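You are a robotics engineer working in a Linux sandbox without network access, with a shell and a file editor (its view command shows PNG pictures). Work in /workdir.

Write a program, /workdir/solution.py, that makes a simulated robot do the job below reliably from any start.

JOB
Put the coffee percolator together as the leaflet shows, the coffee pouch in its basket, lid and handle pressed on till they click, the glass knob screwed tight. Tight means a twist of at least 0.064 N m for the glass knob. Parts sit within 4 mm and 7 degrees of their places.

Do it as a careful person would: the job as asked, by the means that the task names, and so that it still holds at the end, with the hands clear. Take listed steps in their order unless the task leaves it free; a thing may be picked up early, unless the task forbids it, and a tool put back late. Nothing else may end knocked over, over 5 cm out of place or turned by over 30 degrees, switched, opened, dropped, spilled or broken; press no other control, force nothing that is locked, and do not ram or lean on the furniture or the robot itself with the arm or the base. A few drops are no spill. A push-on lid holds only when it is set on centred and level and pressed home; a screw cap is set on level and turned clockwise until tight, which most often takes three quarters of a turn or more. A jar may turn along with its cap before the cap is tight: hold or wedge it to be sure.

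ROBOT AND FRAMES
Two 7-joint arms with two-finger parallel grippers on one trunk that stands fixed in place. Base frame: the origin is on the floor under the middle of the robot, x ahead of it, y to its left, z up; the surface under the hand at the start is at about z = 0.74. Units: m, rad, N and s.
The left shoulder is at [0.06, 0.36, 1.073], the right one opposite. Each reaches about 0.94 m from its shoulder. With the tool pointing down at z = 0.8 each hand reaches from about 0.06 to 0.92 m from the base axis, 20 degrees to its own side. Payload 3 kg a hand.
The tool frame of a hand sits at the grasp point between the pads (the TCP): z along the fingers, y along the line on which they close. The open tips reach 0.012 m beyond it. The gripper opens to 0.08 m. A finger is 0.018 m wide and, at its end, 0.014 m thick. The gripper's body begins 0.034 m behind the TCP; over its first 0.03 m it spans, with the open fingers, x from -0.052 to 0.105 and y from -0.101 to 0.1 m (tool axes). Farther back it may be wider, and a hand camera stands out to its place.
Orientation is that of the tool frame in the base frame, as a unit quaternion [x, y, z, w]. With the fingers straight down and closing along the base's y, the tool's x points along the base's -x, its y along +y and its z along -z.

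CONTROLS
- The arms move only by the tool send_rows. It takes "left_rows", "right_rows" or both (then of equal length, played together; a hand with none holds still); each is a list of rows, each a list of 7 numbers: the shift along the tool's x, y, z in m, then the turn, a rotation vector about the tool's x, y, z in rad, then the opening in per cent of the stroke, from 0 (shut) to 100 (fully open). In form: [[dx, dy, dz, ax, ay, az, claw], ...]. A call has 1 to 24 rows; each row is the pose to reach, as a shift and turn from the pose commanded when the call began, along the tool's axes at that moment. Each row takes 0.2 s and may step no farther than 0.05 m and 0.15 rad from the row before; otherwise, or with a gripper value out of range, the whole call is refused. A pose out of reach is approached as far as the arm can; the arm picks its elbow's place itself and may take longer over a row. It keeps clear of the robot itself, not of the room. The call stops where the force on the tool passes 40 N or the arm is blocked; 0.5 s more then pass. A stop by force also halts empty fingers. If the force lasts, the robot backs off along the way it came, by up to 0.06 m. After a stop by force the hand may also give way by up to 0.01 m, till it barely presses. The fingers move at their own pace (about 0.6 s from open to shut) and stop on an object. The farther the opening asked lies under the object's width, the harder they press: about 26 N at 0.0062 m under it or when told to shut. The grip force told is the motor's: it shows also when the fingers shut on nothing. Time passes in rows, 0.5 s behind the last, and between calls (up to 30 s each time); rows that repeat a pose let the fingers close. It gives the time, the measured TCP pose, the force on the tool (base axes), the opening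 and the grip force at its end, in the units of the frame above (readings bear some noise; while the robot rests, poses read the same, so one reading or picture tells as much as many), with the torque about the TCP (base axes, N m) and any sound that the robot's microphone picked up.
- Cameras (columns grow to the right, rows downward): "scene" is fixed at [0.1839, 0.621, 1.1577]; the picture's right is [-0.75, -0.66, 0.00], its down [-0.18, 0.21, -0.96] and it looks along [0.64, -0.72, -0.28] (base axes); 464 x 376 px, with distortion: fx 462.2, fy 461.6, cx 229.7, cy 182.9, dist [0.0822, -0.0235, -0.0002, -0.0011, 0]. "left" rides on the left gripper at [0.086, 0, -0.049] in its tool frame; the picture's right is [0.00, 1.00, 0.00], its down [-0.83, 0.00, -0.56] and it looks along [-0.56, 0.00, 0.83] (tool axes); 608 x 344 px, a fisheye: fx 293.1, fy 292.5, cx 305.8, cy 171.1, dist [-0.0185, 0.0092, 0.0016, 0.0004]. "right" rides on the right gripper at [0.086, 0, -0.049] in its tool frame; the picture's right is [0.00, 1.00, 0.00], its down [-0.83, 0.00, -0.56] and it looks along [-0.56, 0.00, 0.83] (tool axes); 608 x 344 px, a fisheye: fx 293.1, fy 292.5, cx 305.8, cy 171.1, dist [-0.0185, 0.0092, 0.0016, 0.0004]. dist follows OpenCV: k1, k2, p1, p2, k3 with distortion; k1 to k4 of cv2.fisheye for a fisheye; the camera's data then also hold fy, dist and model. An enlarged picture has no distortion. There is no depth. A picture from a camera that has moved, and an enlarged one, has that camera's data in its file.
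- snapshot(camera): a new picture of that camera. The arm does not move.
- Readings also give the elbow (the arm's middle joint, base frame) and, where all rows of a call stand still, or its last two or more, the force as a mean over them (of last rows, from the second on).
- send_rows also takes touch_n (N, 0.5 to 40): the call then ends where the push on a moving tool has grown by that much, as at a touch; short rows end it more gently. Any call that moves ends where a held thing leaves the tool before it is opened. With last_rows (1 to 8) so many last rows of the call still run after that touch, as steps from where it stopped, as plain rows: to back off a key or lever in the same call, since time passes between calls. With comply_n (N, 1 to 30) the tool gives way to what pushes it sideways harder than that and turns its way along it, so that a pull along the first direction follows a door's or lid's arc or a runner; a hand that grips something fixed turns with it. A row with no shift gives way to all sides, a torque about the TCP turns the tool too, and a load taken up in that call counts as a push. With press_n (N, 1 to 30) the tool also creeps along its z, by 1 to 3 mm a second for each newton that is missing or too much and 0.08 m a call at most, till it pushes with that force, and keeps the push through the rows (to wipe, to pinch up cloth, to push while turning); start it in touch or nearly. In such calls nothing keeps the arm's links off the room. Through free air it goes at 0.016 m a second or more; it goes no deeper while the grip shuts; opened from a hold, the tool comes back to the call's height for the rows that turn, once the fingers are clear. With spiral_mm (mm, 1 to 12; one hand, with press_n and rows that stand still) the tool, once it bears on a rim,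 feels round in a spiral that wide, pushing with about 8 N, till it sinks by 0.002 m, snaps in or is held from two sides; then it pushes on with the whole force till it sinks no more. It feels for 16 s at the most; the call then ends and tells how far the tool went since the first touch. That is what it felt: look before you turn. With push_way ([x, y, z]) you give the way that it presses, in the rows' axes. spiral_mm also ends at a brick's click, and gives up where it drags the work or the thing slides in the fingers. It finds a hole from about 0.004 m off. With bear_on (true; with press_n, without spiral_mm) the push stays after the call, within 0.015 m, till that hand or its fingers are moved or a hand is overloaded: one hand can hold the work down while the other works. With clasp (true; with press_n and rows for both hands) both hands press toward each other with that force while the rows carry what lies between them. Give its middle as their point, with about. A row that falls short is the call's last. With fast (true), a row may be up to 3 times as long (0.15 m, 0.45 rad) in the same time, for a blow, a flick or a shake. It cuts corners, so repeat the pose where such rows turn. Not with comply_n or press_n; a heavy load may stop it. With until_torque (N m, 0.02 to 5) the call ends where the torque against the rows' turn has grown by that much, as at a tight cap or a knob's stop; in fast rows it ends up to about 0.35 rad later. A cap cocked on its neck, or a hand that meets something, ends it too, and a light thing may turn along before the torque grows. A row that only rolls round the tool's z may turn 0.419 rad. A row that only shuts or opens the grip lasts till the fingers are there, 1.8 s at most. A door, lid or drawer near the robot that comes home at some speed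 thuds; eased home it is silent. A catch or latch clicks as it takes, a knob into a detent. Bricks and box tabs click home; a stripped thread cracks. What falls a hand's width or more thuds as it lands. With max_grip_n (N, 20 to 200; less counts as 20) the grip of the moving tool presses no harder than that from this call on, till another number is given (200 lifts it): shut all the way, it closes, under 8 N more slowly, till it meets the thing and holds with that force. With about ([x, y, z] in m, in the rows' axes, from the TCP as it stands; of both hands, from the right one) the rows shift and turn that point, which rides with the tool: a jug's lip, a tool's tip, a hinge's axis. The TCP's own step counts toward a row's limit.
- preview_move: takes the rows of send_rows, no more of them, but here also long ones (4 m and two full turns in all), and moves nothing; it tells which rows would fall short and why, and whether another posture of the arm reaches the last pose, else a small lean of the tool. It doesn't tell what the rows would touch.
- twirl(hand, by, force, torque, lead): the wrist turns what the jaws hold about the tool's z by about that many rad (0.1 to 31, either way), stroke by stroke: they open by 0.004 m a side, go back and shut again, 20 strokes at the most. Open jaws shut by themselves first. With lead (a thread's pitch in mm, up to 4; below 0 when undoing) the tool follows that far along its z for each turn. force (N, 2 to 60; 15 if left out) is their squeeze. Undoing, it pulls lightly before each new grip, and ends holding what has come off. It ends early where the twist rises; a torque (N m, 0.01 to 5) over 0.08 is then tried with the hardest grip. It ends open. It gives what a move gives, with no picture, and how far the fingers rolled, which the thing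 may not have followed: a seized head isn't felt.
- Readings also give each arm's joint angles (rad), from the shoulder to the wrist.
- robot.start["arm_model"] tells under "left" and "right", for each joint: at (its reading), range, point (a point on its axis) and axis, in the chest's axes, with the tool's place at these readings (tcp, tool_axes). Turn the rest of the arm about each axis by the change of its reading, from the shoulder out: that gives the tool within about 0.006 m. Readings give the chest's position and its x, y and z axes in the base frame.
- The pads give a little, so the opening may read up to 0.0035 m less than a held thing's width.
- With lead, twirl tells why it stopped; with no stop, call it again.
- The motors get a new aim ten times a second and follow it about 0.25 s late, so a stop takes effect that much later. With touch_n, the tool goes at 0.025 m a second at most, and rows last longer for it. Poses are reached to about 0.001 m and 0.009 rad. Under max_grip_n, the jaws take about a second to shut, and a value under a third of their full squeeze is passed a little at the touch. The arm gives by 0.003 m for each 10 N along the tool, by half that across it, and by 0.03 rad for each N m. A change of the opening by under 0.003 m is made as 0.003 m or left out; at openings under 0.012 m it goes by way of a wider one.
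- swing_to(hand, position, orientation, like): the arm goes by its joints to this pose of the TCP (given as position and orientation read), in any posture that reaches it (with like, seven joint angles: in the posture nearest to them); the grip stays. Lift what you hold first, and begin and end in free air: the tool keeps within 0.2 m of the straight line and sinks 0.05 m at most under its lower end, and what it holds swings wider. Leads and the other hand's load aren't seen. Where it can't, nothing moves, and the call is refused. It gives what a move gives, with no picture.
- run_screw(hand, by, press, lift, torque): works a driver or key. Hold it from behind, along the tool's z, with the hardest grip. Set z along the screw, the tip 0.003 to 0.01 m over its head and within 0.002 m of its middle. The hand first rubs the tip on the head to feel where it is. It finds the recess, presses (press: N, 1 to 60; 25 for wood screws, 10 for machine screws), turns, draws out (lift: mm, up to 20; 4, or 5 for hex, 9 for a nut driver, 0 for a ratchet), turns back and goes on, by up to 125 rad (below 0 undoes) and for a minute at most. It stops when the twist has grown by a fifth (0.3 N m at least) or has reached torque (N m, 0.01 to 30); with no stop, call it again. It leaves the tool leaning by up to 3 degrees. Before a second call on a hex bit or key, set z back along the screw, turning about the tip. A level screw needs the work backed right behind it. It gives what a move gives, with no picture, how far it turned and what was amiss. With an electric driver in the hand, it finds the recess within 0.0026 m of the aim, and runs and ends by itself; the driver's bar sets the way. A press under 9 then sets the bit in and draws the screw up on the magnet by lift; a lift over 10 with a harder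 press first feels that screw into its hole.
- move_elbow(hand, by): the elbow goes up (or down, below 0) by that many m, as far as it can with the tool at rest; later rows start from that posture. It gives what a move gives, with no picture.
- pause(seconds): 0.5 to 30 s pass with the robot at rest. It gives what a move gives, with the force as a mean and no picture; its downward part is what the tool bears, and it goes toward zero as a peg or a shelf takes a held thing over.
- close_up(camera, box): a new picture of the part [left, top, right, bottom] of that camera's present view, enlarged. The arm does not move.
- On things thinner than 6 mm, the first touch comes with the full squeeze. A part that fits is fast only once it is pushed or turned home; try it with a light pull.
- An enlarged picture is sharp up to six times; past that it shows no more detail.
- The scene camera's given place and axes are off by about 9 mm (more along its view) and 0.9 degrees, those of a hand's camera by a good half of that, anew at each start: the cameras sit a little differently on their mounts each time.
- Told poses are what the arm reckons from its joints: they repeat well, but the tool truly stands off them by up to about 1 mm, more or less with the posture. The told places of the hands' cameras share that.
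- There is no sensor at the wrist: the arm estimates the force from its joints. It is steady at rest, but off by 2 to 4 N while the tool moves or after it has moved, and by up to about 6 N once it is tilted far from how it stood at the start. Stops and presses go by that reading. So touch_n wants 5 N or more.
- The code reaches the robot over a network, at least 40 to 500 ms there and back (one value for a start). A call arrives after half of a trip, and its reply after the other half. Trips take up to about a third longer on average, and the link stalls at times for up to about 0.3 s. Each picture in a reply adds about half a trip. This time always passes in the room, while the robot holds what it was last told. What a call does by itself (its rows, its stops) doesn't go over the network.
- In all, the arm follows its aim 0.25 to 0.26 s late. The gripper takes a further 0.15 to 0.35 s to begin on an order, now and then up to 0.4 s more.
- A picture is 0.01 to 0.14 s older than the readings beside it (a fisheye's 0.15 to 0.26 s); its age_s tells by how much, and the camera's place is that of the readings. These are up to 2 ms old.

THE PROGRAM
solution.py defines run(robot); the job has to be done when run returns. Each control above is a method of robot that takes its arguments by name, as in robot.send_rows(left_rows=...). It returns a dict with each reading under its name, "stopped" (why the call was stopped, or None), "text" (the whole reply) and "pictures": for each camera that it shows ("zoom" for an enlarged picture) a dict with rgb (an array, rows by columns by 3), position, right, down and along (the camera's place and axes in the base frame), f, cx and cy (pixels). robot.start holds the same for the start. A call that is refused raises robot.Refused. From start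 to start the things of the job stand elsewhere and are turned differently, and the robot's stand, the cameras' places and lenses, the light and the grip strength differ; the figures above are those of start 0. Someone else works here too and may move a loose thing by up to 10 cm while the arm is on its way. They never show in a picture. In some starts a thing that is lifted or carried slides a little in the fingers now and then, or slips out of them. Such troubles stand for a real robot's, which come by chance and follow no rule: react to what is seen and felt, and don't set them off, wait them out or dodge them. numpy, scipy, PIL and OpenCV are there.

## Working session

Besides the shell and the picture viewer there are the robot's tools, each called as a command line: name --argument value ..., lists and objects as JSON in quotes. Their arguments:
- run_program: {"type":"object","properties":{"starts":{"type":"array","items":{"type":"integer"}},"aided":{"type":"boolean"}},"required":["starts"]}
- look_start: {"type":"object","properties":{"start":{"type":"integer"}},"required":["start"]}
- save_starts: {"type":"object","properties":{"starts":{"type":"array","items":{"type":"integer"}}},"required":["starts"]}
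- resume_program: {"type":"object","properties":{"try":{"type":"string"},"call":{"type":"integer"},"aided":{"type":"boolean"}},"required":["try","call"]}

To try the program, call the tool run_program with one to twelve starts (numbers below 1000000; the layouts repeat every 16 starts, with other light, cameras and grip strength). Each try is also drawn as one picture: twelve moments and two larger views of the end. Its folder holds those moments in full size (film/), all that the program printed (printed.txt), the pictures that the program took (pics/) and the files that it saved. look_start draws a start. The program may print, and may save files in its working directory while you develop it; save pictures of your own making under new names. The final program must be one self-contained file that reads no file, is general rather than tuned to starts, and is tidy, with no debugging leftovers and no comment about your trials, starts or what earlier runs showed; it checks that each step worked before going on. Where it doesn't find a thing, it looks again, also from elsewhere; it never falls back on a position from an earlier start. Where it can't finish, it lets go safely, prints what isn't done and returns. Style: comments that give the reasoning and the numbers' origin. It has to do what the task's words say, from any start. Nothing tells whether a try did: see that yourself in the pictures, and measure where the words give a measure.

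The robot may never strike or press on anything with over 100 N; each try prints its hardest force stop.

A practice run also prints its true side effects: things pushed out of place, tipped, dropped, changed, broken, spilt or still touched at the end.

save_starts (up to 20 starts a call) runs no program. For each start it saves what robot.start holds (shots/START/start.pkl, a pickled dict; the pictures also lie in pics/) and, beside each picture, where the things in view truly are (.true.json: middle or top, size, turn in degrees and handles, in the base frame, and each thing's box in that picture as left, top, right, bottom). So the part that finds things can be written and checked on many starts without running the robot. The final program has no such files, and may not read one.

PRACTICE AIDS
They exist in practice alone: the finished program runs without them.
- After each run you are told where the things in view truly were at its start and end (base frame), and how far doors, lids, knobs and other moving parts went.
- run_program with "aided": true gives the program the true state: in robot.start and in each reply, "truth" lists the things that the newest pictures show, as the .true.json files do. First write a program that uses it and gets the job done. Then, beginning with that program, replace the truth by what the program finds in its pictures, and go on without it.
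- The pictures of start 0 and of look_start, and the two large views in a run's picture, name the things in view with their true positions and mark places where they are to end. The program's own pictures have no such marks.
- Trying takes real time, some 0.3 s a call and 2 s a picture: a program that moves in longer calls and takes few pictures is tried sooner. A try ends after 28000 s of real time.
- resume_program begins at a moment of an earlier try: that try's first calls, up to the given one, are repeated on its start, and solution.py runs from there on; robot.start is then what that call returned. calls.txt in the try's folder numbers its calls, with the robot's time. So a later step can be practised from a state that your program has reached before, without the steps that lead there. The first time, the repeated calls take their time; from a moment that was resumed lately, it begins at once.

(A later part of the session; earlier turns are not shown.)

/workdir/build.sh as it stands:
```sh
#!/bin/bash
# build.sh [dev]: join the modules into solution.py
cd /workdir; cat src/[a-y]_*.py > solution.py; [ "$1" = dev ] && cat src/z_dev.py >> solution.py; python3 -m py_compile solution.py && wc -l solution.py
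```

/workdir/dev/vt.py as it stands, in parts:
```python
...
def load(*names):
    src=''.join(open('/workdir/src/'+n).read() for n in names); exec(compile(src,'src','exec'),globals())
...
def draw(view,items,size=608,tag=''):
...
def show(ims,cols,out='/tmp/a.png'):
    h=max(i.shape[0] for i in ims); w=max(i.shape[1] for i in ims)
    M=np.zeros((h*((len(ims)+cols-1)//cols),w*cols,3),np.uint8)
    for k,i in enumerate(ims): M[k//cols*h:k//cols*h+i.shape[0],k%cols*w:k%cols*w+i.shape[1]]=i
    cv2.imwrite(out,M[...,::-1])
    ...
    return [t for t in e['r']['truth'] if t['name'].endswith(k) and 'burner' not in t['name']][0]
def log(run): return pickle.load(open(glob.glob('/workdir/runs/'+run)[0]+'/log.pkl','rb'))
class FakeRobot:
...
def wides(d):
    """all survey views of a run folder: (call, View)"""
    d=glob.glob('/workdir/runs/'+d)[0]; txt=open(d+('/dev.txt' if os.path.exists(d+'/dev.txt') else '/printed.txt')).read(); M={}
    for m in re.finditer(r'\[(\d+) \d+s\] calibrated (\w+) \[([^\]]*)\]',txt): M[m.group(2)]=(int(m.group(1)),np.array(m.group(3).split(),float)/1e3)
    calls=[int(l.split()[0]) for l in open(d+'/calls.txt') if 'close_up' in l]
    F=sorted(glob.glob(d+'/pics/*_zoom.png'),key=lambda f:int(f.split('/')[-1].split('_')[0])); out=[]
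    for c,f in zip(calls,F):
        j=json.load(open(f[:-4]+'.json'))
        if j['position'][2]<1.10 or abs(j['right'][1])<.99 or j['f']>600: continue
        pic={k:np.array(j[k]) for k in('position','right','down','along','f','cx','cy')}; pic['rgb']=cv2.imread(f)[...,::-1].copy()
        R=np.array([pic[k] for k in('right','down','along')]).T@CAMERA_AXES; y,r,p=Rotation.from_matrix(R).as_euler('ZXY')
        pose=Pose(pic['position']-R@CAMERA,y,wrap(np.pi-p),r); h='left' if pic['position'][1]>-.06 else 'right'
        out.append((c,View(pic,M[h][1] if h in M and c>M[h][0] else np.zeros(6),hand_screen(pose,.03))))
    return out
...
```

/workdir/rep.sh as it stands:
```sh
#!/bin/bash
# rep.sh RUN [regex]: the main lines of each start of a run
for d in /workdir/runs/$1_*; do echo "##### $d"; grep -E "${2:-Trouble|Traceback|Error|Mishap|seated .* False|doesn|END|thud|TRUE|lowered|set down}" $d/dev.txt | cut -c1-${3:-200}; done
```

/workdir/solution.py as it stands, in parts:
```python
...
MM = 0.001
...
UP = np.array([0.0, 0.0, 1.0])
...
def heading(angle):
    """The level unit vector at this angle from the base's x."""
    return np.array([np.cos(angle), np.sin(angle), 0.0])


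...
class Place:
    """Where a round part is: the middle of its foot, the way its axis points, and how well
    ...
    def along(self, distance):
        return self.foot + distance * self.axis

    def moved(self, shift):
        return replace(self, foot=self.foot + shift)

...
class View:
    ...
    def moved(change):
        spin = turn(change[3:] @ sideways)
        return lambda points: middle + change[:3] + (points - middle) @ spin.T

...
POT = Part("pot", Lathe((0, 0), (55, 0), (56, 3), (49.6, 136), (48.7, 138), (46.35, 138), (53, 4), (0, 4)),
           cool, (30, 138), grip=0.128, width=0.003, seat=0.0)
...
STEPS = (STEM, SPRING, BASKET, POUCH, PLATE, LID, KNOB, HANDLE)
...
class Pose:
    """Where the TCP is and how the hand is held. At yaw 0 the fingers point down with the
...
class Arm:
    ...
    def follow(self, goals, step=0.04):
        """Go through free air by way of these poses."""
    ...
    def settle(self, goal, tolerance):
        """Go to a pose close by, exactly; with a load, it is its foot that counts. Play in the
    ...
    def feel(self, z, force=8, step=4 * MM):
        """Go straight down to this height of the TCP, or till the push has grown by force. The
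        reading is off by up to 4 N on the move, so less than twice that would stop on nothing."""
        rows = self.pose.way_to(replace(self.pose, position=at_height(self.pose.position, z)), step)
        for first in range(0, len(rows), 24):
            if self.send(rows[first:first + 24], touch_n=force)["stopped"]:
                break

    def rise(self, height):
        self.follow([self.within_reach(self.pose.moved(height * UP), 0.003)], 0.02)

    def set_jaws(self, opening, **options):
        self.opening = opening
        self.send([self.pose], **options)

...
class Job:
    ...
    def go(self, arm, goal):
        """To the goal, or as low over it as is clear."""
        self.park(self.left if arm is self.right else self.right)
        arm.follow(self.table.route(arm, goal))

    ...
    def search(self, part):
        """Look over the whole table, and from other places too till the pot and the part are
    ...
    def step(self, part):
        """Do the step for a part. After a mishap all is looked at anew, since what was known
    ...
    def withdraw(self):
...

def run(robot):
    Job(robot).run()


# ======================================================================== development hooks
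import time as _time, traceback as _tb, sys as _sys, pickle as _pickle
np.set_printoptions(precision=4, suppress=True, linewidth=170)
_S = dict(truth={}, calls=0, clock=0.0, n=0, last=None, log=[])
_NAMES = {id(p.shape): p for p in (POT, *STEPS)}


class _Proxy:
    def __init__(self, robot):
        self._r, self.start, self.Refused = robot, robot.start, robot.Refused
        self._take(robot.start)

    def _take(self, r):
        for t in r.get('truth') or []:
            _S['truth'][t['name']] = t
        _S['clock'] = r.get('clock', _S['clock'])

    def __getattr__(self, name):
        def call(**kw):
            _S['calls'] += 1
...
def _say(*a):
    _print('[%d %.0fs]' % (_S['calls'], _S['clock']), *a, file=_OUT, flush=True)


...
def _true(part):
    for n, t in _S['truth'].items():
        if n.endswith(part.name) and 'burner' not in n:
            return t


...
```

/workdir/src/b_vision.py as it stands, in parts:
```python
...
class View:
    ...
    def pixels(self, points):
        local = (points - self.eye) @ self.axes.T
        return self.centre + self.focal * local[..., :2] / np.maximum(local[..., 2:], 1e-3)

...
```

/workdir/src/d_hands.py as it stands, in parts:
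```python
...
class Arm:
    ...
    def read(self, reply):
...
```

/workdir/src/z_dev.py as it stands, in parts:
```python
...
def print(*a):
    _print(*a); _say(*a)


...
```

```bash
cd /workdir && for s in 6 10 11 13; do echo "######## $s"; grep -B3 -A2 -E "Trouble|passed" runs/026_start$s/dev.txt | cut -c1-260; done; ./rep.sh 026 'lowered.*entry 30|snap' 170 | grep -v "'touch_n': 8" | head -70
```

```text
######## 6
[115 238s]   send l {'max_grip_n': 200} [0.7747 0.0979 0.754 ] F [-1.1, -2.0, 2.4] w 0.0151 
[115 238s] picked spring left tilt0 roll0 yaw-125 cost2.3 hold [ 0.2 -0.4 14. ]
[116 240s]   send l {} [0.7745 0.0985 0.8576] F [-0.5, -1.8, 0.5] w 0.0 stopped in row 4 (left hand): the held thing left the tool; 
[116 240s] Trouble: the spring is not in the fingers.
[133 274s]   pot yaw 84 85.0
[133 274s] survey front 0.531 yaw 84 pot 0.69 (0.671,0.033) lid 0.98 (0.744,-0.270) basket 0.73 (0.645,0.276) pouch 0.60 (0.761,0.290) plate 0.89 (0.671,-0.405) knob 0.98 (0.700,-0.148) handle 0.68 (0.862,-0.192) spring 0.63 (0.777,0.099)
--
[185 370s]   send l {'max_grip_n': 20} [0.762 0.29  0.758] F [-0.9, -1.2, 1.5] w 0.0519 
[185 370s] picked pouch left tilt0 roll0 yaw-6 cost0.0 hold [-0.3 -0.2 18. ]
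[186 372s]   send l {} [0.7367 0.2217 0.8276] F [-0.3, -0.4, 1.4] w 0.035 stopped in row 7 (left hand): the held thing left the tool; 
[186 372s] Trouble: the pouch is not in the fingers.
[202 404s]   pot yaw 84 85.0
[202 404s] survey front 0.531 yaw 84 pot 0.75 (0.671,0.033) lid 0.97 (0.744,-0.270) pouch 0.54 (0.751,0.247) plate 0.89 (0.670,-0.405) knob 0.98 (0.700,-0.148) handle 0.56 (0.862,-0.192)
--
[274 519s]   settled in 7 [-0.39 -0.03 -0.64] [-2.7 -0.8 -5.5]
[275 522s]   send r {'touch_n': 8} [0.6704 0.0331 0.9061] F [-1.5, 0.4, 2.8] w 0.0301 stopped in row 11 (right hand): the force on the tool change
[275 522s] lowered: left 1.5 (entry 7.0 end -2.0) xy off [-0.12 -0.19] hold [ 1.9 -0.5 33.3] [-0.003 -0.002 -1.   ]
[276 526s]   send r {'touch_n': 26} [0.6705 0.0334 0.9031] F [-0.3, -0.9, 1.9] w 0.0301 heard: snap stopped in row 16 (right hand): the force on the tool passed
[280 531s]   see find_pot lid m0.82 at [0.6723 0.0322 0.8712] moved [ 0.2 -0.   0.2] lean 0.0 err [1.3 0.2 0.2] tilt 0
[281 531s]   see is_seated lid m0.83 at [0.6723 0.0322 0.8711] moved [-0.   0.1 -0.1] lean 0.2 err [1.3 0.2 0.1] tilt 0
--
[408 762s]   send r {'max_grip_n': 200} [ 0.7979 -0.1675  0.7538] F [-0.1, -0.4, 2.6] w 0.0248 
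[408 762s] picked handle right tilt0 roll0 yaw-92 cost1.3 hold [-62.7  -0.5   2. ]
[409 764s]   send r {} [ 0.7457 -0.1675  0.7957] F [-1.6, 0.3, 2.3] w 0.0 stopped in row 8 (right hand): the held thing left the tool;
[409 764s] Trouble: the handle is not in the fingers.
[427 802s]   pot yaw -104 -105.0
[427 802s] survey front 0.531 yaw -104 pot 0.57 (0.683,0.042) handle 0.76 (0.766,-0.187)
######## 10
[157 340s]   see find basket m0.77 at [0.6007 0.0593 0.74  ] moved [ 0.3 -0.9  0. ] lean 0.0 err [-0.3 -0.7  0. ] tilt 0
[158 343s]   settled in 1 [ 0.17 -0.34  0.4 ] [-7.   0.8 -1.9]
[159 345s]   send l {'touch_n': 8} [0.6009 0.0589 0.7922] F [-0.4, 0.6, 0.7] w 0.0301 stopped in row 8 (left hand): the force on the tool changed 
[159 345s] Trouble: the left hand met something on its way down.
[176 383s]   pot yaw -8 -7.0
[176 383s] survey front 0.530 yaw -8 pot 0.68 (0.705,-0.055) lid 0.96 (0.740,-0.312) basket 0.84 (0.655,0.068) pouch 0.63 (0.773,0.163) plate 0.89 (0.600,-0.358) knob 0.91 (0.705,-0.439) handle 0.78 (0.841,-0.360)
######## 11
[130 247s]   see is_seated stem m0.93 at [ 0.615  -0.0131  0.7459] moved [-0.4 -0.5  1.9] lean 0.1 err [1.1 1.  1.9] tilt 0
[130 247s] seated stem True {'centre': [0.614, -0.014, 0.815], 'tilt': 0, 'foot_top_z': [0.744, 0.886]}
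[130 247s] === FIT spring
[130 247s] Trouble: no hand gets at the spring.
[147 280s]   pot yaw -6 -6.0
[147 280s] survey front 0.532 yaw -6 pot 0.81 (0.616,-0.013) lid 0.97 (0.734,-0.319) basket 0.69 (0.695,0.086) pouch 0.57 (0.707,0.257) plate 0.93 (0.571,-0.197) knob 0.84 (0.861,-0.426) handle 0.73 (0.694,-0.449) spring 0.42 (0.741,-0.022)
######## 13
[248 424s]   see is_seated lid m0.82 at [0.6459 0.0026 0.8713] moved [-0.   0.1 -0.1] lean 0.4 err [0.9 0.4 0.3] tilt 0
[248 424s] seated lid True {'centre': [0.645, 0.002, 0.887], 'tilt': 0, 'foot_top_z': [0.871, 0.903]}
[248 424s] === FIT knob
[248 424s] Trouble: no hand gets at the knob.
[266 460s]   pot yaw 128 128.0
[266 460s] survey front 0.531 yaw 128 pot 0.55 (0.644,0.003) knob 0.65 (0.581,-0.096) handle 0.56 (0.753,-0.383)
##### /workdir/runs/026_start10
[285 597s]   send r {'touch_n': 26} [ 0.6147 -0.045   0.9031] F [-0.3, -1.6, 1.9] w 0.0309 heard: snap stopped in row 17 (right hand): the force on the tool change
[425 875s] lowered: left 1.3 (entry 30.0 end 0.0) xy off [-0.88 -0.17] hold [-65.5   0.    0.5] [ 0.999 -0.01  -0.031]
[429 884s]   send r {'touch_n': 26} [ 0.5919 -0.1287  0.8715] F [-2.4, -4.3, 1.7] w 0.0 heard: snap stopped in row 22 (right hand): the force on the tool change
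##### /workdir/runs/026_start11
[302 537s]   send r {'touch_n': 26} [0.6173 0.0025 0.9034] F [0.9, 0.2, 1.7] w 0.0313 heard: snap stopped in row 16 (right hand): the force on the tool change
[449 782s] lowered: left 1.2 (entry 30.0 end 0.0) xy off [ 0.03 -0.17] hold [-64.5   0.1   0.3] [ 1.     0.013 -0.029]
[453 791s]   send r {'touch_n': 26} [ 0.606  -0.0808  0.8718] F [-3.1, 1.7, 3.9] w 0.0 heard: snap stopped in row 20 (right hand): the force on the tool change
##### /workdir/runs/026_start12
[220 417s]   send r {'touch_n': 26} [ 0.6864 -0.0416  0.9029] F [-1.0, -1.9, 1.0] w 0.03 heard: snap stopped in row 17 (right hand): the force on the tool change
[370 692s] lowered: left 0.7 (entry 30.0 end 0.0) xy off [0.62 0.34] hold [-64.4   0.1   0.7] [ 1.    -0.008 -0.03 ]
[374 700s]   send r {'touch_n': 26} [ 0.66   -0.1255  0.8716] F [2.1, 0.9, 4.4] w 0.0 heard: snap stopped in row 22 (right hand): the force on the tool change
##### /workdir/runs/026_start13
[243 419s]   send r {'touch_n': 26} [0.6452 0.0027 0.9036] F [-3.1, -0.7, 0.2] w 0.031 heard: snap stopped in row 17 (right hand): the force on the tool change
[395 686s] lowered: left 1.6 (entry 30.0 end 0.0) xy off [-0.19  0.42] hold [-65.1  -0.2   0.8] [ 1.     0.007 -0.028]
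[399 695s]   send r {'touch_n': 26} [ 0.6572 -0.0739  0.8717] F [-1.8, -0.3, 2.0] w 0.0 heard: snap stopped in row 20 (right hand): the force on the tool change
##### /workdir/runs/026_start14
[255 462s]   send r {'touch_n': 26} [0.6459 0.0001 0.9034] F [-1.3, -0.1, 2.1] w 0.0313 heard: snap stopped in row 17 (right hand): the force on the tool change
[421 761s] lowered: left 1.8 (entry 30.0 end 0.0) xy off [-0.35  0.4 ] hold [-65.1   0.7  -1.6] [ 1.    -0.018 -0.017]
[425 771s]   send r {'touch_n': 26} [ 0.6291 -0.0854  0.8719] F [-0.2, 2.8, 1.2] w 0.0 heard: snap stopped in row 23 (right hand): the force on the tool change
##### /workdir/runs/026_start15
[363 675s]   send r {'touch_n': 26} [0.6462 0.0014 0.9031] F [-1.4, -1.5, 2.1] w 0.0308 heard: snap stopped in row 18 (right hand): the force on the tool change
##### /workdir/runs/026_start3
[257 554s]   send r {'touch_n': 26} [ 0.7046 -0.0269  0.9032] F [2.4, 1.4, 1.9] w 0.0304 heard: snap stopped in row 20 (right hand): the force on the tool change
[408 874s] lowered: left 2.1 (entry 30.0 end 0.0) xy off [ 0.3  -0.01] hold [-64.    0.9  -0.3] [ 1.    -0.001 -0.021]
[412 886s]   send r {'touch_n': 26} [ 0.6978 -0.1072  0.8716] F [2.2, 0.7, 4.2] w 0.0 heard: snap stopped in row 22 (right hand): the force on the tool change
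##### /workdir/runs/026_start4
[250 500s]   send r {'touch_n': 26} [0.6143 0.0931 0.9029] F [0.7, -3.9, 1.9] w 0.031 heard: snap stopped in row 20 (right hand): the force on the tool change
[383 756s] lowered: left 1.4 (entry 30.0 end 0.0) xy off [ 0.21 -0.4 ] hold [-63.8   0.5   1.9] [ 1.    -0.    -0.023]
[387 766s]   send r {'touch_n': 26} [0.6195 0.0124 0.8717] F [0.7, -1.4, 0.9] w 0.0 heard: snap stopped in row 24 (right hand): the force on the tool change
##### /workdir/runs/026_start6
[276 526s]   send r {'touch_n': 26} [0.6705 0.0334 0.9031] F [-0.3, -0.9, 1.9] w 0.0301 heard: snap stopped in row 16 (right hand): the force on the tool passed
[455 856s] lowered: left 1.0 (entry 30.0 end 0.0) xy off [0.03 0.22] hold [-64.4   0.1   2. ] [ 0.999  0.014 -0.034]
[459 865s]   send r {'touch_n': 26} [ 0.661  -0.0431  0.8719] F [-2.1, 1.5, 5.4] w 0.0 heard: snap stopped in row 23 (right hand): the force on the tool change
##### /workdir/runs/026_start7
[273 517s]   send r {'touch_n': 26} [ 0.6603 -0.0147  0.9037] F [-0.5, 1.3, 0.7] w 0.0302 heard: snap stopped in row 19 (right hand): the force on the tool change
##### /workdir/runs/026_start8
##### /workdir/runs/026_start9
[249 560s]   send r {'touch_n': 26} [0.6296 0.1508 0.9033] F [-1.4, -0.7, 1.3] w 0.0309 heard: snap stopped in row 19 (right hand): the force on the tool change
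[372 828s] lowered: left 1.2 (entry 30.0 end 0.0) xy off [0.38 0.51] hold [-65.3  -0.2   3.4] [ 0.999 -0.003 -0.044]
[376 839s]   send r {'touch_n': 26} [0.6399 0.0639 0.8716] F [-2.4, -0.9, 3.7] w 0.0 heard: snap stopped in row 24 (right hand): the force on the tool change
```

```bash
cd /workdir && cat > /tmp/t33.py <<'E'
exec(open('/workdir/dev/vt.py').read())
W=wides('026_start8'); print([c for c,v in W][:24])
ims=[]
for c,v in W[8:16]:
    im=draw(v,[],380,str(c))
    for p,col in (((.639,.02,.75),(255,0,0)),((.725,.143,.75),(255,255,0)),((.98,-.124,.75),(255,255,0))):
        u=v.pixels(np.array(p))*380/v.picture['rgb'].shape[1]; cv2.circle(im,tuple(u.astype(int).tolist()),10,col,1)
    ims.append(im)
show(ims,4)
E
python3 /tmp/t33.py; grep -E "see find spring" runs/026_start8/dev.txt | sed -n 3p
```

```text
[6, 9, 14, 17, 67, 70, 75, 78, 132, 135, 140, 143, 182, 185, 190, 193, 223, 226, 231, 234, 255, 258, 263, 266]
[176 369s]   see find spring m0.26 at [0.7249 0.131  0.7485] moved [-6.5 -6.6  1. ] lean 7.9 err [ 85.3 111.2 -11.5] tilt 1
```

View /tmp/a.png

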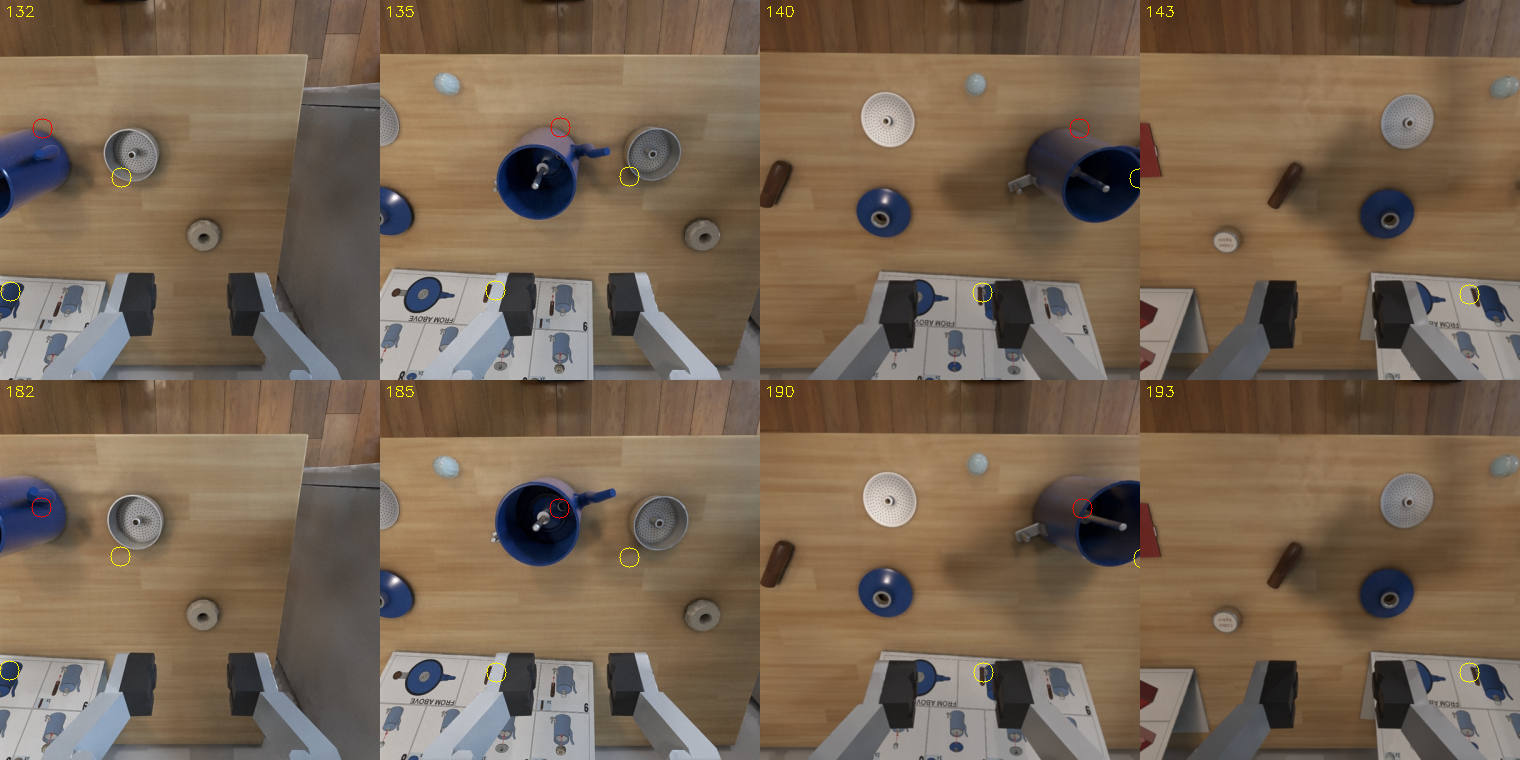

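```bash
cd /workdir && cat > dev/mkres.py <<'E'
"""mkres.py RUN CALL [snippet.py]: dev build that takes up a run's state at CALL, then runs the snippet (default: go on)"""
import sys,re,glob,subprocess,pickle
run,call=sys.argv[1],int(sys.argv[2]); snip=open(sys.argv[3]).read() if len(sys.argv)>3 else 'go_on()'
d=glob.glob('/workdir/runs/'+run)[0]; mounts={}; fitted=[]; survey=None
for l in open(d+'/dev.txt'):
    m=re.match(r'\[(\d+) ',l)
    if not m or int(m.group(1))>call: continue
    m=re.search(r'calibrated (\w+) \[([^\]]*)\]',l)
    if m: mounts[m.group(1)]=[float(x)/1e3 for x in m.group(2).split()]
    m=re.search(r'seated (\w+) True',l)
    if m and m.group(1) not in fitted: fitted.append(m.group(1))
E=[e for e in pickle.load(open(d+'/log.pkl','rb')) if e['call']<=call and e['pot'] is not None][-1]
subprocess.run(['/workdir/build.sh','dev'])
open('/workdir/solution.py','a').write(f'''

def run(robot):
    t0 = _time.time()
    p = _Proxy(robot)
    p.start = dict(p.pause(seconds=0.5)); p.start['pictures'] = {{h: p.snapshot(camera=h)['pictures'][h] for h in ('left', 'right')}}
    job = _S['job'] = Job(p); table = job.table; P = {{q.name: q for q in (POT, *STEPS)}}
    for arm in job.arms:
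        arm.mount, arm.calibrated, arm.opening = np.array({mounts}[arm.name]), True, arm.width
        arm.pose = replace(arm.pose, yaw={ {h:float(a[1][0]) for h,a in E['arms'].items()} }[arm.name]); arm.read(p.start)
    table.fitted = [P[n] for n in {fitted}]
    table.places[POT], table.yaw, table.front = Place(np.array({E['pot'].tolist()}), UP), {float(E['yaw'])}, 0.53
    def go_on(count=9):
        for part in [q for q in STEPS if q not in table.fitted][:count]:
            if not job.step(part): print('FAILED', part.name); break
        job.withdraw()
    try:
        exec({snip!r}, {{**globals(), **locals()}})
    except Exception:
        print(_tb.format_exc()[-1500:])
    _pickle.dump(_S['log'], open('log.pkl', 'wb'))
    _say('FINAL', *['%s %s t%s' % (p.name, _true(p)['centre'], _true(p)['tilt']) for p in (POT, *STEPS) if _true(p)])
''')
print(mounts.keys(),fitted)
E
grep -E "seated .* True" runs/026_start12/dev.txt | cut -c1-50
cat > /tmp/s1.py <<'E'
arm=job.right; pot=table.places[POT]
def rep(tag):
    r=p.pause(seconds=1); p.snapshot(camera='scene'); p.snapshot(camera=arm.name)
    print(tag, r[arm.name+'_force'], r[arm.name+'_width'], r[arm.name+'_finger_force'], [(q.name,_true(q)['centre'],_true(q)['tilt']) for q in (POT,table.fitted[-1])])
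for grip in (0.1405,):
    wall=pot.along(grip)+0.048*heading(-np.pi/2+0.0)
    pose=Pose(wall,0.0,0.0,-0.048)
    job.go(arm,pose.moved(.05*UP)); arm.set_jaws(.019); arm.settle(pose.moved(.02*UP),.5*MM); arm.feel(pose.position[2]); arm.set_jaws(0,max_grip_n=200); rep('gripped')
    arm.follow([pose.moved(.012*UP)],.004); rep('lifted')
    arm.follow([pose.moved(np.array([-.06,0,.012]))],.01); rep('moved x')
    arm.follow([pose.moved(np.array([-.06,.06,.012]))],.01); rep('moved y')
    arm.follow([pose.moved(np.array([-.06,.06,.05]))],.02); rep('up')
    arm.feel(pose.position[2]); rep('down'); arm.set_jaws(.019); arm.rise(.05); rep('free')
E
python3 dev/mkres.py 026_start12 198 /tmp/s1.py
```

```text
[101 213s] seated stem True {'centre': [0.686, -0.
[126 252s] seated spring True {'centre': [0.686, -
[152 294s] seated basket True {'centre': [0.686, -
[175 336s] seated pouch True {'centre': [0.685, -0
[198 378s] seated plate True {'centre': [0.687, -0
[225 422s] seated lid True {'centre': [0.686, -0.0
[342 632s] seated knob True {'centre': [0.682, -0.
[383 724s] seated handle True {'centre': [0.66, -0
1696 solution.py
dict_keys(['right', 'left']) ['stem', 'spring', 'basket', 'pouch', 'plate']
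```

```bash
cd /workdir && ls && wc -l src/*.py && cat src/a_head.py src/c_parts.py
```

```text
__pycache__
build.sh
dev
last.sh
mont.py
ortho.py
pics
rect.py
rep.sh
runs
see.py
sheet.py
shots
solution.py
src
start0
  102 src/a_head.py
  281 src/b_vision.py
  152 src/c_parts.py
  260 src/d_hands.py
  262 src/e_table.py
  506 src/f_job.py
  133 src/z_dev.py
 1696 total
"""Put the coffee percolator together.

The leaflet's order is: stem into the well of the pot, then spring, basket, pouch and spreader
plate down the stem, lid pressed on, knob screwed into the lid, handle pressed onto its pin.

Every part is round, so each is described by its cross-section and found by laying the edges of
that shape over the pictures of the hand cameras. Each part is measured three times: on the
table to grip it, in the fingers to aim it, and in its place to check it.

Units are m, rad and N in the base frame, except where a table says mm.
"""
from copy import copy
from dataclasses import dataclass, replace
from functools import cached_property, lru_cache
from itertools import product

import cv2
import numpy as np
from scipy.optimize import least_squares
from scipy.spatial.transform import Rotation

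MM = 0.001
TABLE = 0.74  # height of the table top, from the task
UP = np.array([0.0, 0.0, 1.0])
SKIN = 5 * MM  # spacing of the points that stand for a surface when room is checked


def unit(v):
    return v / (np.linalg.norm(v, axis=-1, keepdims=True) + 1e-12)


def turn(vector):
    """The matrix of a rotation vector."""
    return Rotation.from_rotvec(vector).as_matrix()


def heading(angle):
    """The level unit vector at this angle from the base's x."""
    return np.array([np.cos(angle), np.sin(angle), 0.0])


def sloping(angle, slope):
    return np.cos(slope) * heading(angle) + np.sin(slope) * UP


def bearing(v):
    return float(np.arctan2(v[1], v[0]))


def wrap(angle):
    return (angle + np.pi) % (2 * np.pi) - np.pi


def gap(a, b):
    """The level distance between points."""
    return np.linalg.norm(np.asarray(a)[..., :2] - np.asarray(b)[..., :2], axis=-1)


def at_height(point, z):
    return np.array([point[0], point[1], z])


def square_to(axis):
    """Two unit vectors that make a right-handed frame with the axis."""
    first = unit(np.cross(np.eye(3)[np.argmin(np.abs(axis))], axis))
    return first, np.cross(axis, first)


def ring(radius, height, count):
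    return np.array([radius * heading(2 * np.pi * k / count) + height * UP for k in range(count)])


def grid(spans, step):
    """Shifts in steps over a box with these half sizes."""
    lines = [np.arange(-round(span / step), round(span / step) + 1) * step for span in spans]
    return np.stack(np.meshgrid(*lines, indexing="ij"), axis=-1).reshape(-1, len(spans))


# The part of the table's plane that the hands can reach, in steps of 3 mm.
TABLE_SPOTS = np.array([0.74, -0.12, TABLE]) + grid((0.24, 0.58, 0), 3 * MM)


@dataclass(frozen=True)
class Place:
    """Where a round part is: the middle of its foot, the way its axis points, and how well
    that matched the picture (0 to 1)."""
    foot: np.ndarray
    axis: np.ndarray
    match: float = 0.0

    def frame(self):
        return np.column_stack([*square_to(self.axis), self.axis])

    def along(self, distance):
        return self.foot + distance * self.axis

    def moved(self, shift):
        return replace(self, foot=self.foot + shift)

    def lies(self):
        return self.axis[2] < 0.7



# ----------------------------------------------------------------------------------- parts


# Colours as View.colours gives them; the limits lie about halfway between part and table.
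def blue(light, warmth, redness):
    return warmth < -0.9


def cool(light, warmth, redness):
    return warmth < -0.16


def pale(light, warmth, redness):
    return (warmth < -0.16) & (warmth > -0.9) & (light > -0.8)


def dark(light, warmth, redness):
    return (light < -0.4) & (warmth < 0) & (warmth > -0.9)


def brown(light, warmth, redness):
    return (light < -0.3) & (redness > -0.03)


@dataclass(frozen=True, eq=False)
class Part:
    """Lengths are measured on the parts."""
    name: str
    shape: Lathe
    colour: object  # tells its colour from the table's ...
    face: tuple     # ... on this circle (radius and height in mm)
    grip: float     # height of the TCP over its foot: low enough to hold, with the tips clear
    width: float    # across that grip
    seat: float     # height of its foot over the pot's once it is in place
    lying: tuple = ()  # if it can lie on its side: the slope of its axis then, and its grip


POT = Part("pot", Lathe((0, 0), (55, 0), (56, 3), (49.6, 136), (48.7, 138), (46.35, 138), (53, 4), (0, 4)),
           cool, (30, 138), grip=0.128, width=0.003, seat=0.0)
STEM = Part("stem", Lathe((0, 0), (25.3, 0), (26, 3.3), (4, 18.3), (4, 59), (8.7, 59), (9, 62.3), (4, 62.3), (4, 141),
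                          (2.9, 142), (0, 142)),
            pale, (16, 10), grip=0.132, width=0.008, seat=0.004, lying=(-0.158, 0.08))
SPRING = Part("spring", Lathe((5.9, 0.7), (7.9, 0.7), (7.9, 17), (5.9, 17), rough=0.7),
              dark, (4, 11), grip=0.014, width=0.016, seat=0.066, lying=(0.0, 0.0085))
BASKET = Part("basket", Lathe((4.5, 0), (39.2, 0), (40.8, 1.7), (42.5, 40), (40.4, 40), (39, 2), (7, 2), (7, 33),
                              (6.3, 34), (4.5, 34)),
              pale, (24, 38), grip=0.032, width=0.014, seat=0.084)
POUCH = Part("pouch", Lathe((9, 0), (25.3, 0), (30.4, 9), (30.2, 13), (26, 26), (11.6, 26), (8.5, 21), rough=1.0),
             pale, (18, 26), grip=0.017, width=0.059, seat=0.087)
PLATE = Part("plate", Lathe((4.5, 0), (43.4, 0), (43.5, 2), (8, 2), (8, 15.3), (7.3, 16), (4.5, 16)),
             pale, (28, 2), grip=0.017, width=0.016, seat=0.124)
LID = Part("lid", Lathe((43.8, 0), (45.2, 0), (45.8, 7), (49.9, 7), (50, 9), (48.8, 9.6), (16, 20), (16, 32),
                        (10.8, 32), (10.8, 16), (44, 7)),
           blue, (33, 15), grip=0.034, width=0.032, seat=0.131)
KNOB = Part("knob", Lathe((0, 0), (10, 0), (10, 6.7), (16, 6.7), (16.4, 18.5), (14.5, 27), (8, 32), (0, 33), rough=0.8),
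            pale, (7, 24), grip=0.021, width=0.032, seat=0.157, lying=(0.0, 0.016))
HANDLE = Part("handle", Lathe((4.5, 0), (12, 0), (12, 28), (13, 58.5), (12, 83.5), (9, 89.5), (0, 89.5), (0, 30),
                              (4.5, 30)),
              brown, (4, 45), grip=0.0635, width=0.0255, seat=0.032, lying=(0.018, 0.0635))
STEPS = (STEM, SPRING, BASKET, POUCH, PLATE, LID, KNOB, HANDLE)
# These are too small or too uneven for their size in a picture to tell how far off they are.
ROUGH = (SPRING, POUCH, KNOB)

RIM = ring(POT.shape.radius, POT.shape.height, 12)
# The handle's pin stands this far out from the pot's axis, on a bracket opposite the spout.
PIN, PIN_OUT = Lathe((0, 0), (4, 0), (4, 29), (3, 30), (0, 30)), 0.086
# Spout, bracket and pin as tubes: distance out toward the pin, height and radius, in mm.
TUBES = (((-52, 52, 9), (-73, 69, 8), (-76, 108, 7), (-93, 130, 5)),
         ((54, 31, 8), (94, 31, 8)),
         ((86, 35, 4), (86, 62, 4)))


def tubes(pot, yaw):
    """Points along the pot's tubes when the pin faces this way, with direction and radius."""
    plane, rows = np.array([heading(yaw), UP]), []
    for tube in TUBES:
        for first, last in zip(tube, tube[1:]):
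            line = np.linspace(first, last, 8) * MM
            way = unit(line[1, :2] - line[0, :2]) @ plane
            rows.append(np.column_stack([pot.foot + line[:, :2] @ plane, np.tile(way, (8, 1)), line[:, 2]]))
    return np.split(np.vstack(rows), [3, 6], axis=1)


def pot_yaw(views, pot):
    """The way the pot's pin faces: where the outlines of its tubes meet the most edges."""
    def score(view, yaw):
        centres, ways, radii = tubes(pot, yaw)
        sideways = radii * unit(np.cross(ways, view.eye - centres))
        points, ways = np.vstack([centres - sideways, centres + sideways]), np.vstack([ways, ways])
        shown = view.shows(points) & ~POT.shape.hides(pot, points, view.eye)
        if not shown.any():
            return 0.0
        return shown.sum() * view.support(points[shown], ways[shown], np.zeros((1, 3)), 3 * MM)[0]

    return max(np.radians(np.arange(-180, 180, 2)), key=lambda yaw: sum(score(view, yaw) for view in views))


def middle(part, place):
    return place.along(part.shape.height / 2)


def at_rest(part, place):
    """The measured place, put down on the table. Only the stem is long enough to lie at any
    slope, with its tip propped on something."""
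    if not place.lies():
        return Place(at_height(place.foot, TABLE), UP, place.match)
    axis = place.axis if part is STEM else sloping(bearing(place.axis), part.lying[0])
    place = Place(middle(part, place) - axis * part.shape.height / 2, axis, place.match)
    return place.moved((TABLE - part.shape.surface(place)[:, 2].min()) * UP)


def resting_places(part, fallen):
    """The ways the part is laid out or, once fallen, can rest, with its middle over the origin."""
    axes = [UP] if part is not HANDLE or fallen else []
    if part is HANDLE or fallen and part.lying:
        axes += [sloping(angle, part.lying[0]) for angle in np.radians(np.arange(0, 360, 10))]
    return [at_rest(part, Place(-axis * part.shape.height / 2, axis)).moved(-TABLE * UP) for axis in axes]


def sightings(view, part, spots, fallen):
    """The likeliest places of the part among these spots of the table, in one wide view."""
    member = part.colour(*view.colours).astype(np.float32)
    circle = ring(*np.array(part.face) * MM, 10)
    if part is HANDLE:
        circle += np.outer(np.linspace(-35, 35, len(circle)) * MM, UP)
    near = cv2.dilate(member, np.ones((5, 5)))
    peaks = []
    for rest in resting_places(part, fallen):
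        face = rest.foot + circle @ rest.frame().T
        likely = spots[sample(near, view.pixels(spots + face[4])) > 0.5]
        share = sample(member, view.pixels(likely[:, None] + face)).mean(axis=1)
        likely, share = likely[share > 0.55], share[share > 0.55]
        # Within a tile of 5 cm the same edges show, so they are worked out once for it.
        tiles = np.floor(likely[:, :2] / 0.05) @ [1000, 1]
        for tile in np.unique(tiles):
            inside = tiles == tile
            centre = likely[inside].mean(axis=0)
            points, ways = part.shape.edges(rest.moved(centre), view.eye, (part.shape.radius + part.shape.height) / 14)
            scores = share[inside] * view.support(points, ways, likely[inside] - centre, 3 * MM)
            best = scores.argmax()
            peaks.append((scores[best], share[inside][best], rest.moved(likely[inside][best])))
    found = []
    for _, share, place in sorted(peaks, key=lambda peak: -peak[0]):
        if all(gap(middle(part, place), middle(part, other)) > 0.015 for other in found):
            place = fit([view], part.shape, place, (5 * MM, 5 * MM, 4 * MM), lean=0.1 * place.lies(), reach=3 * MM)
            points, _ = part.shape.edges(place, view.eye, 3 * MM)
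            found.append(replace(place, match=place.match * share * view.shows(points).mean()))
            if len(found) == 4:
                break
    return found
```

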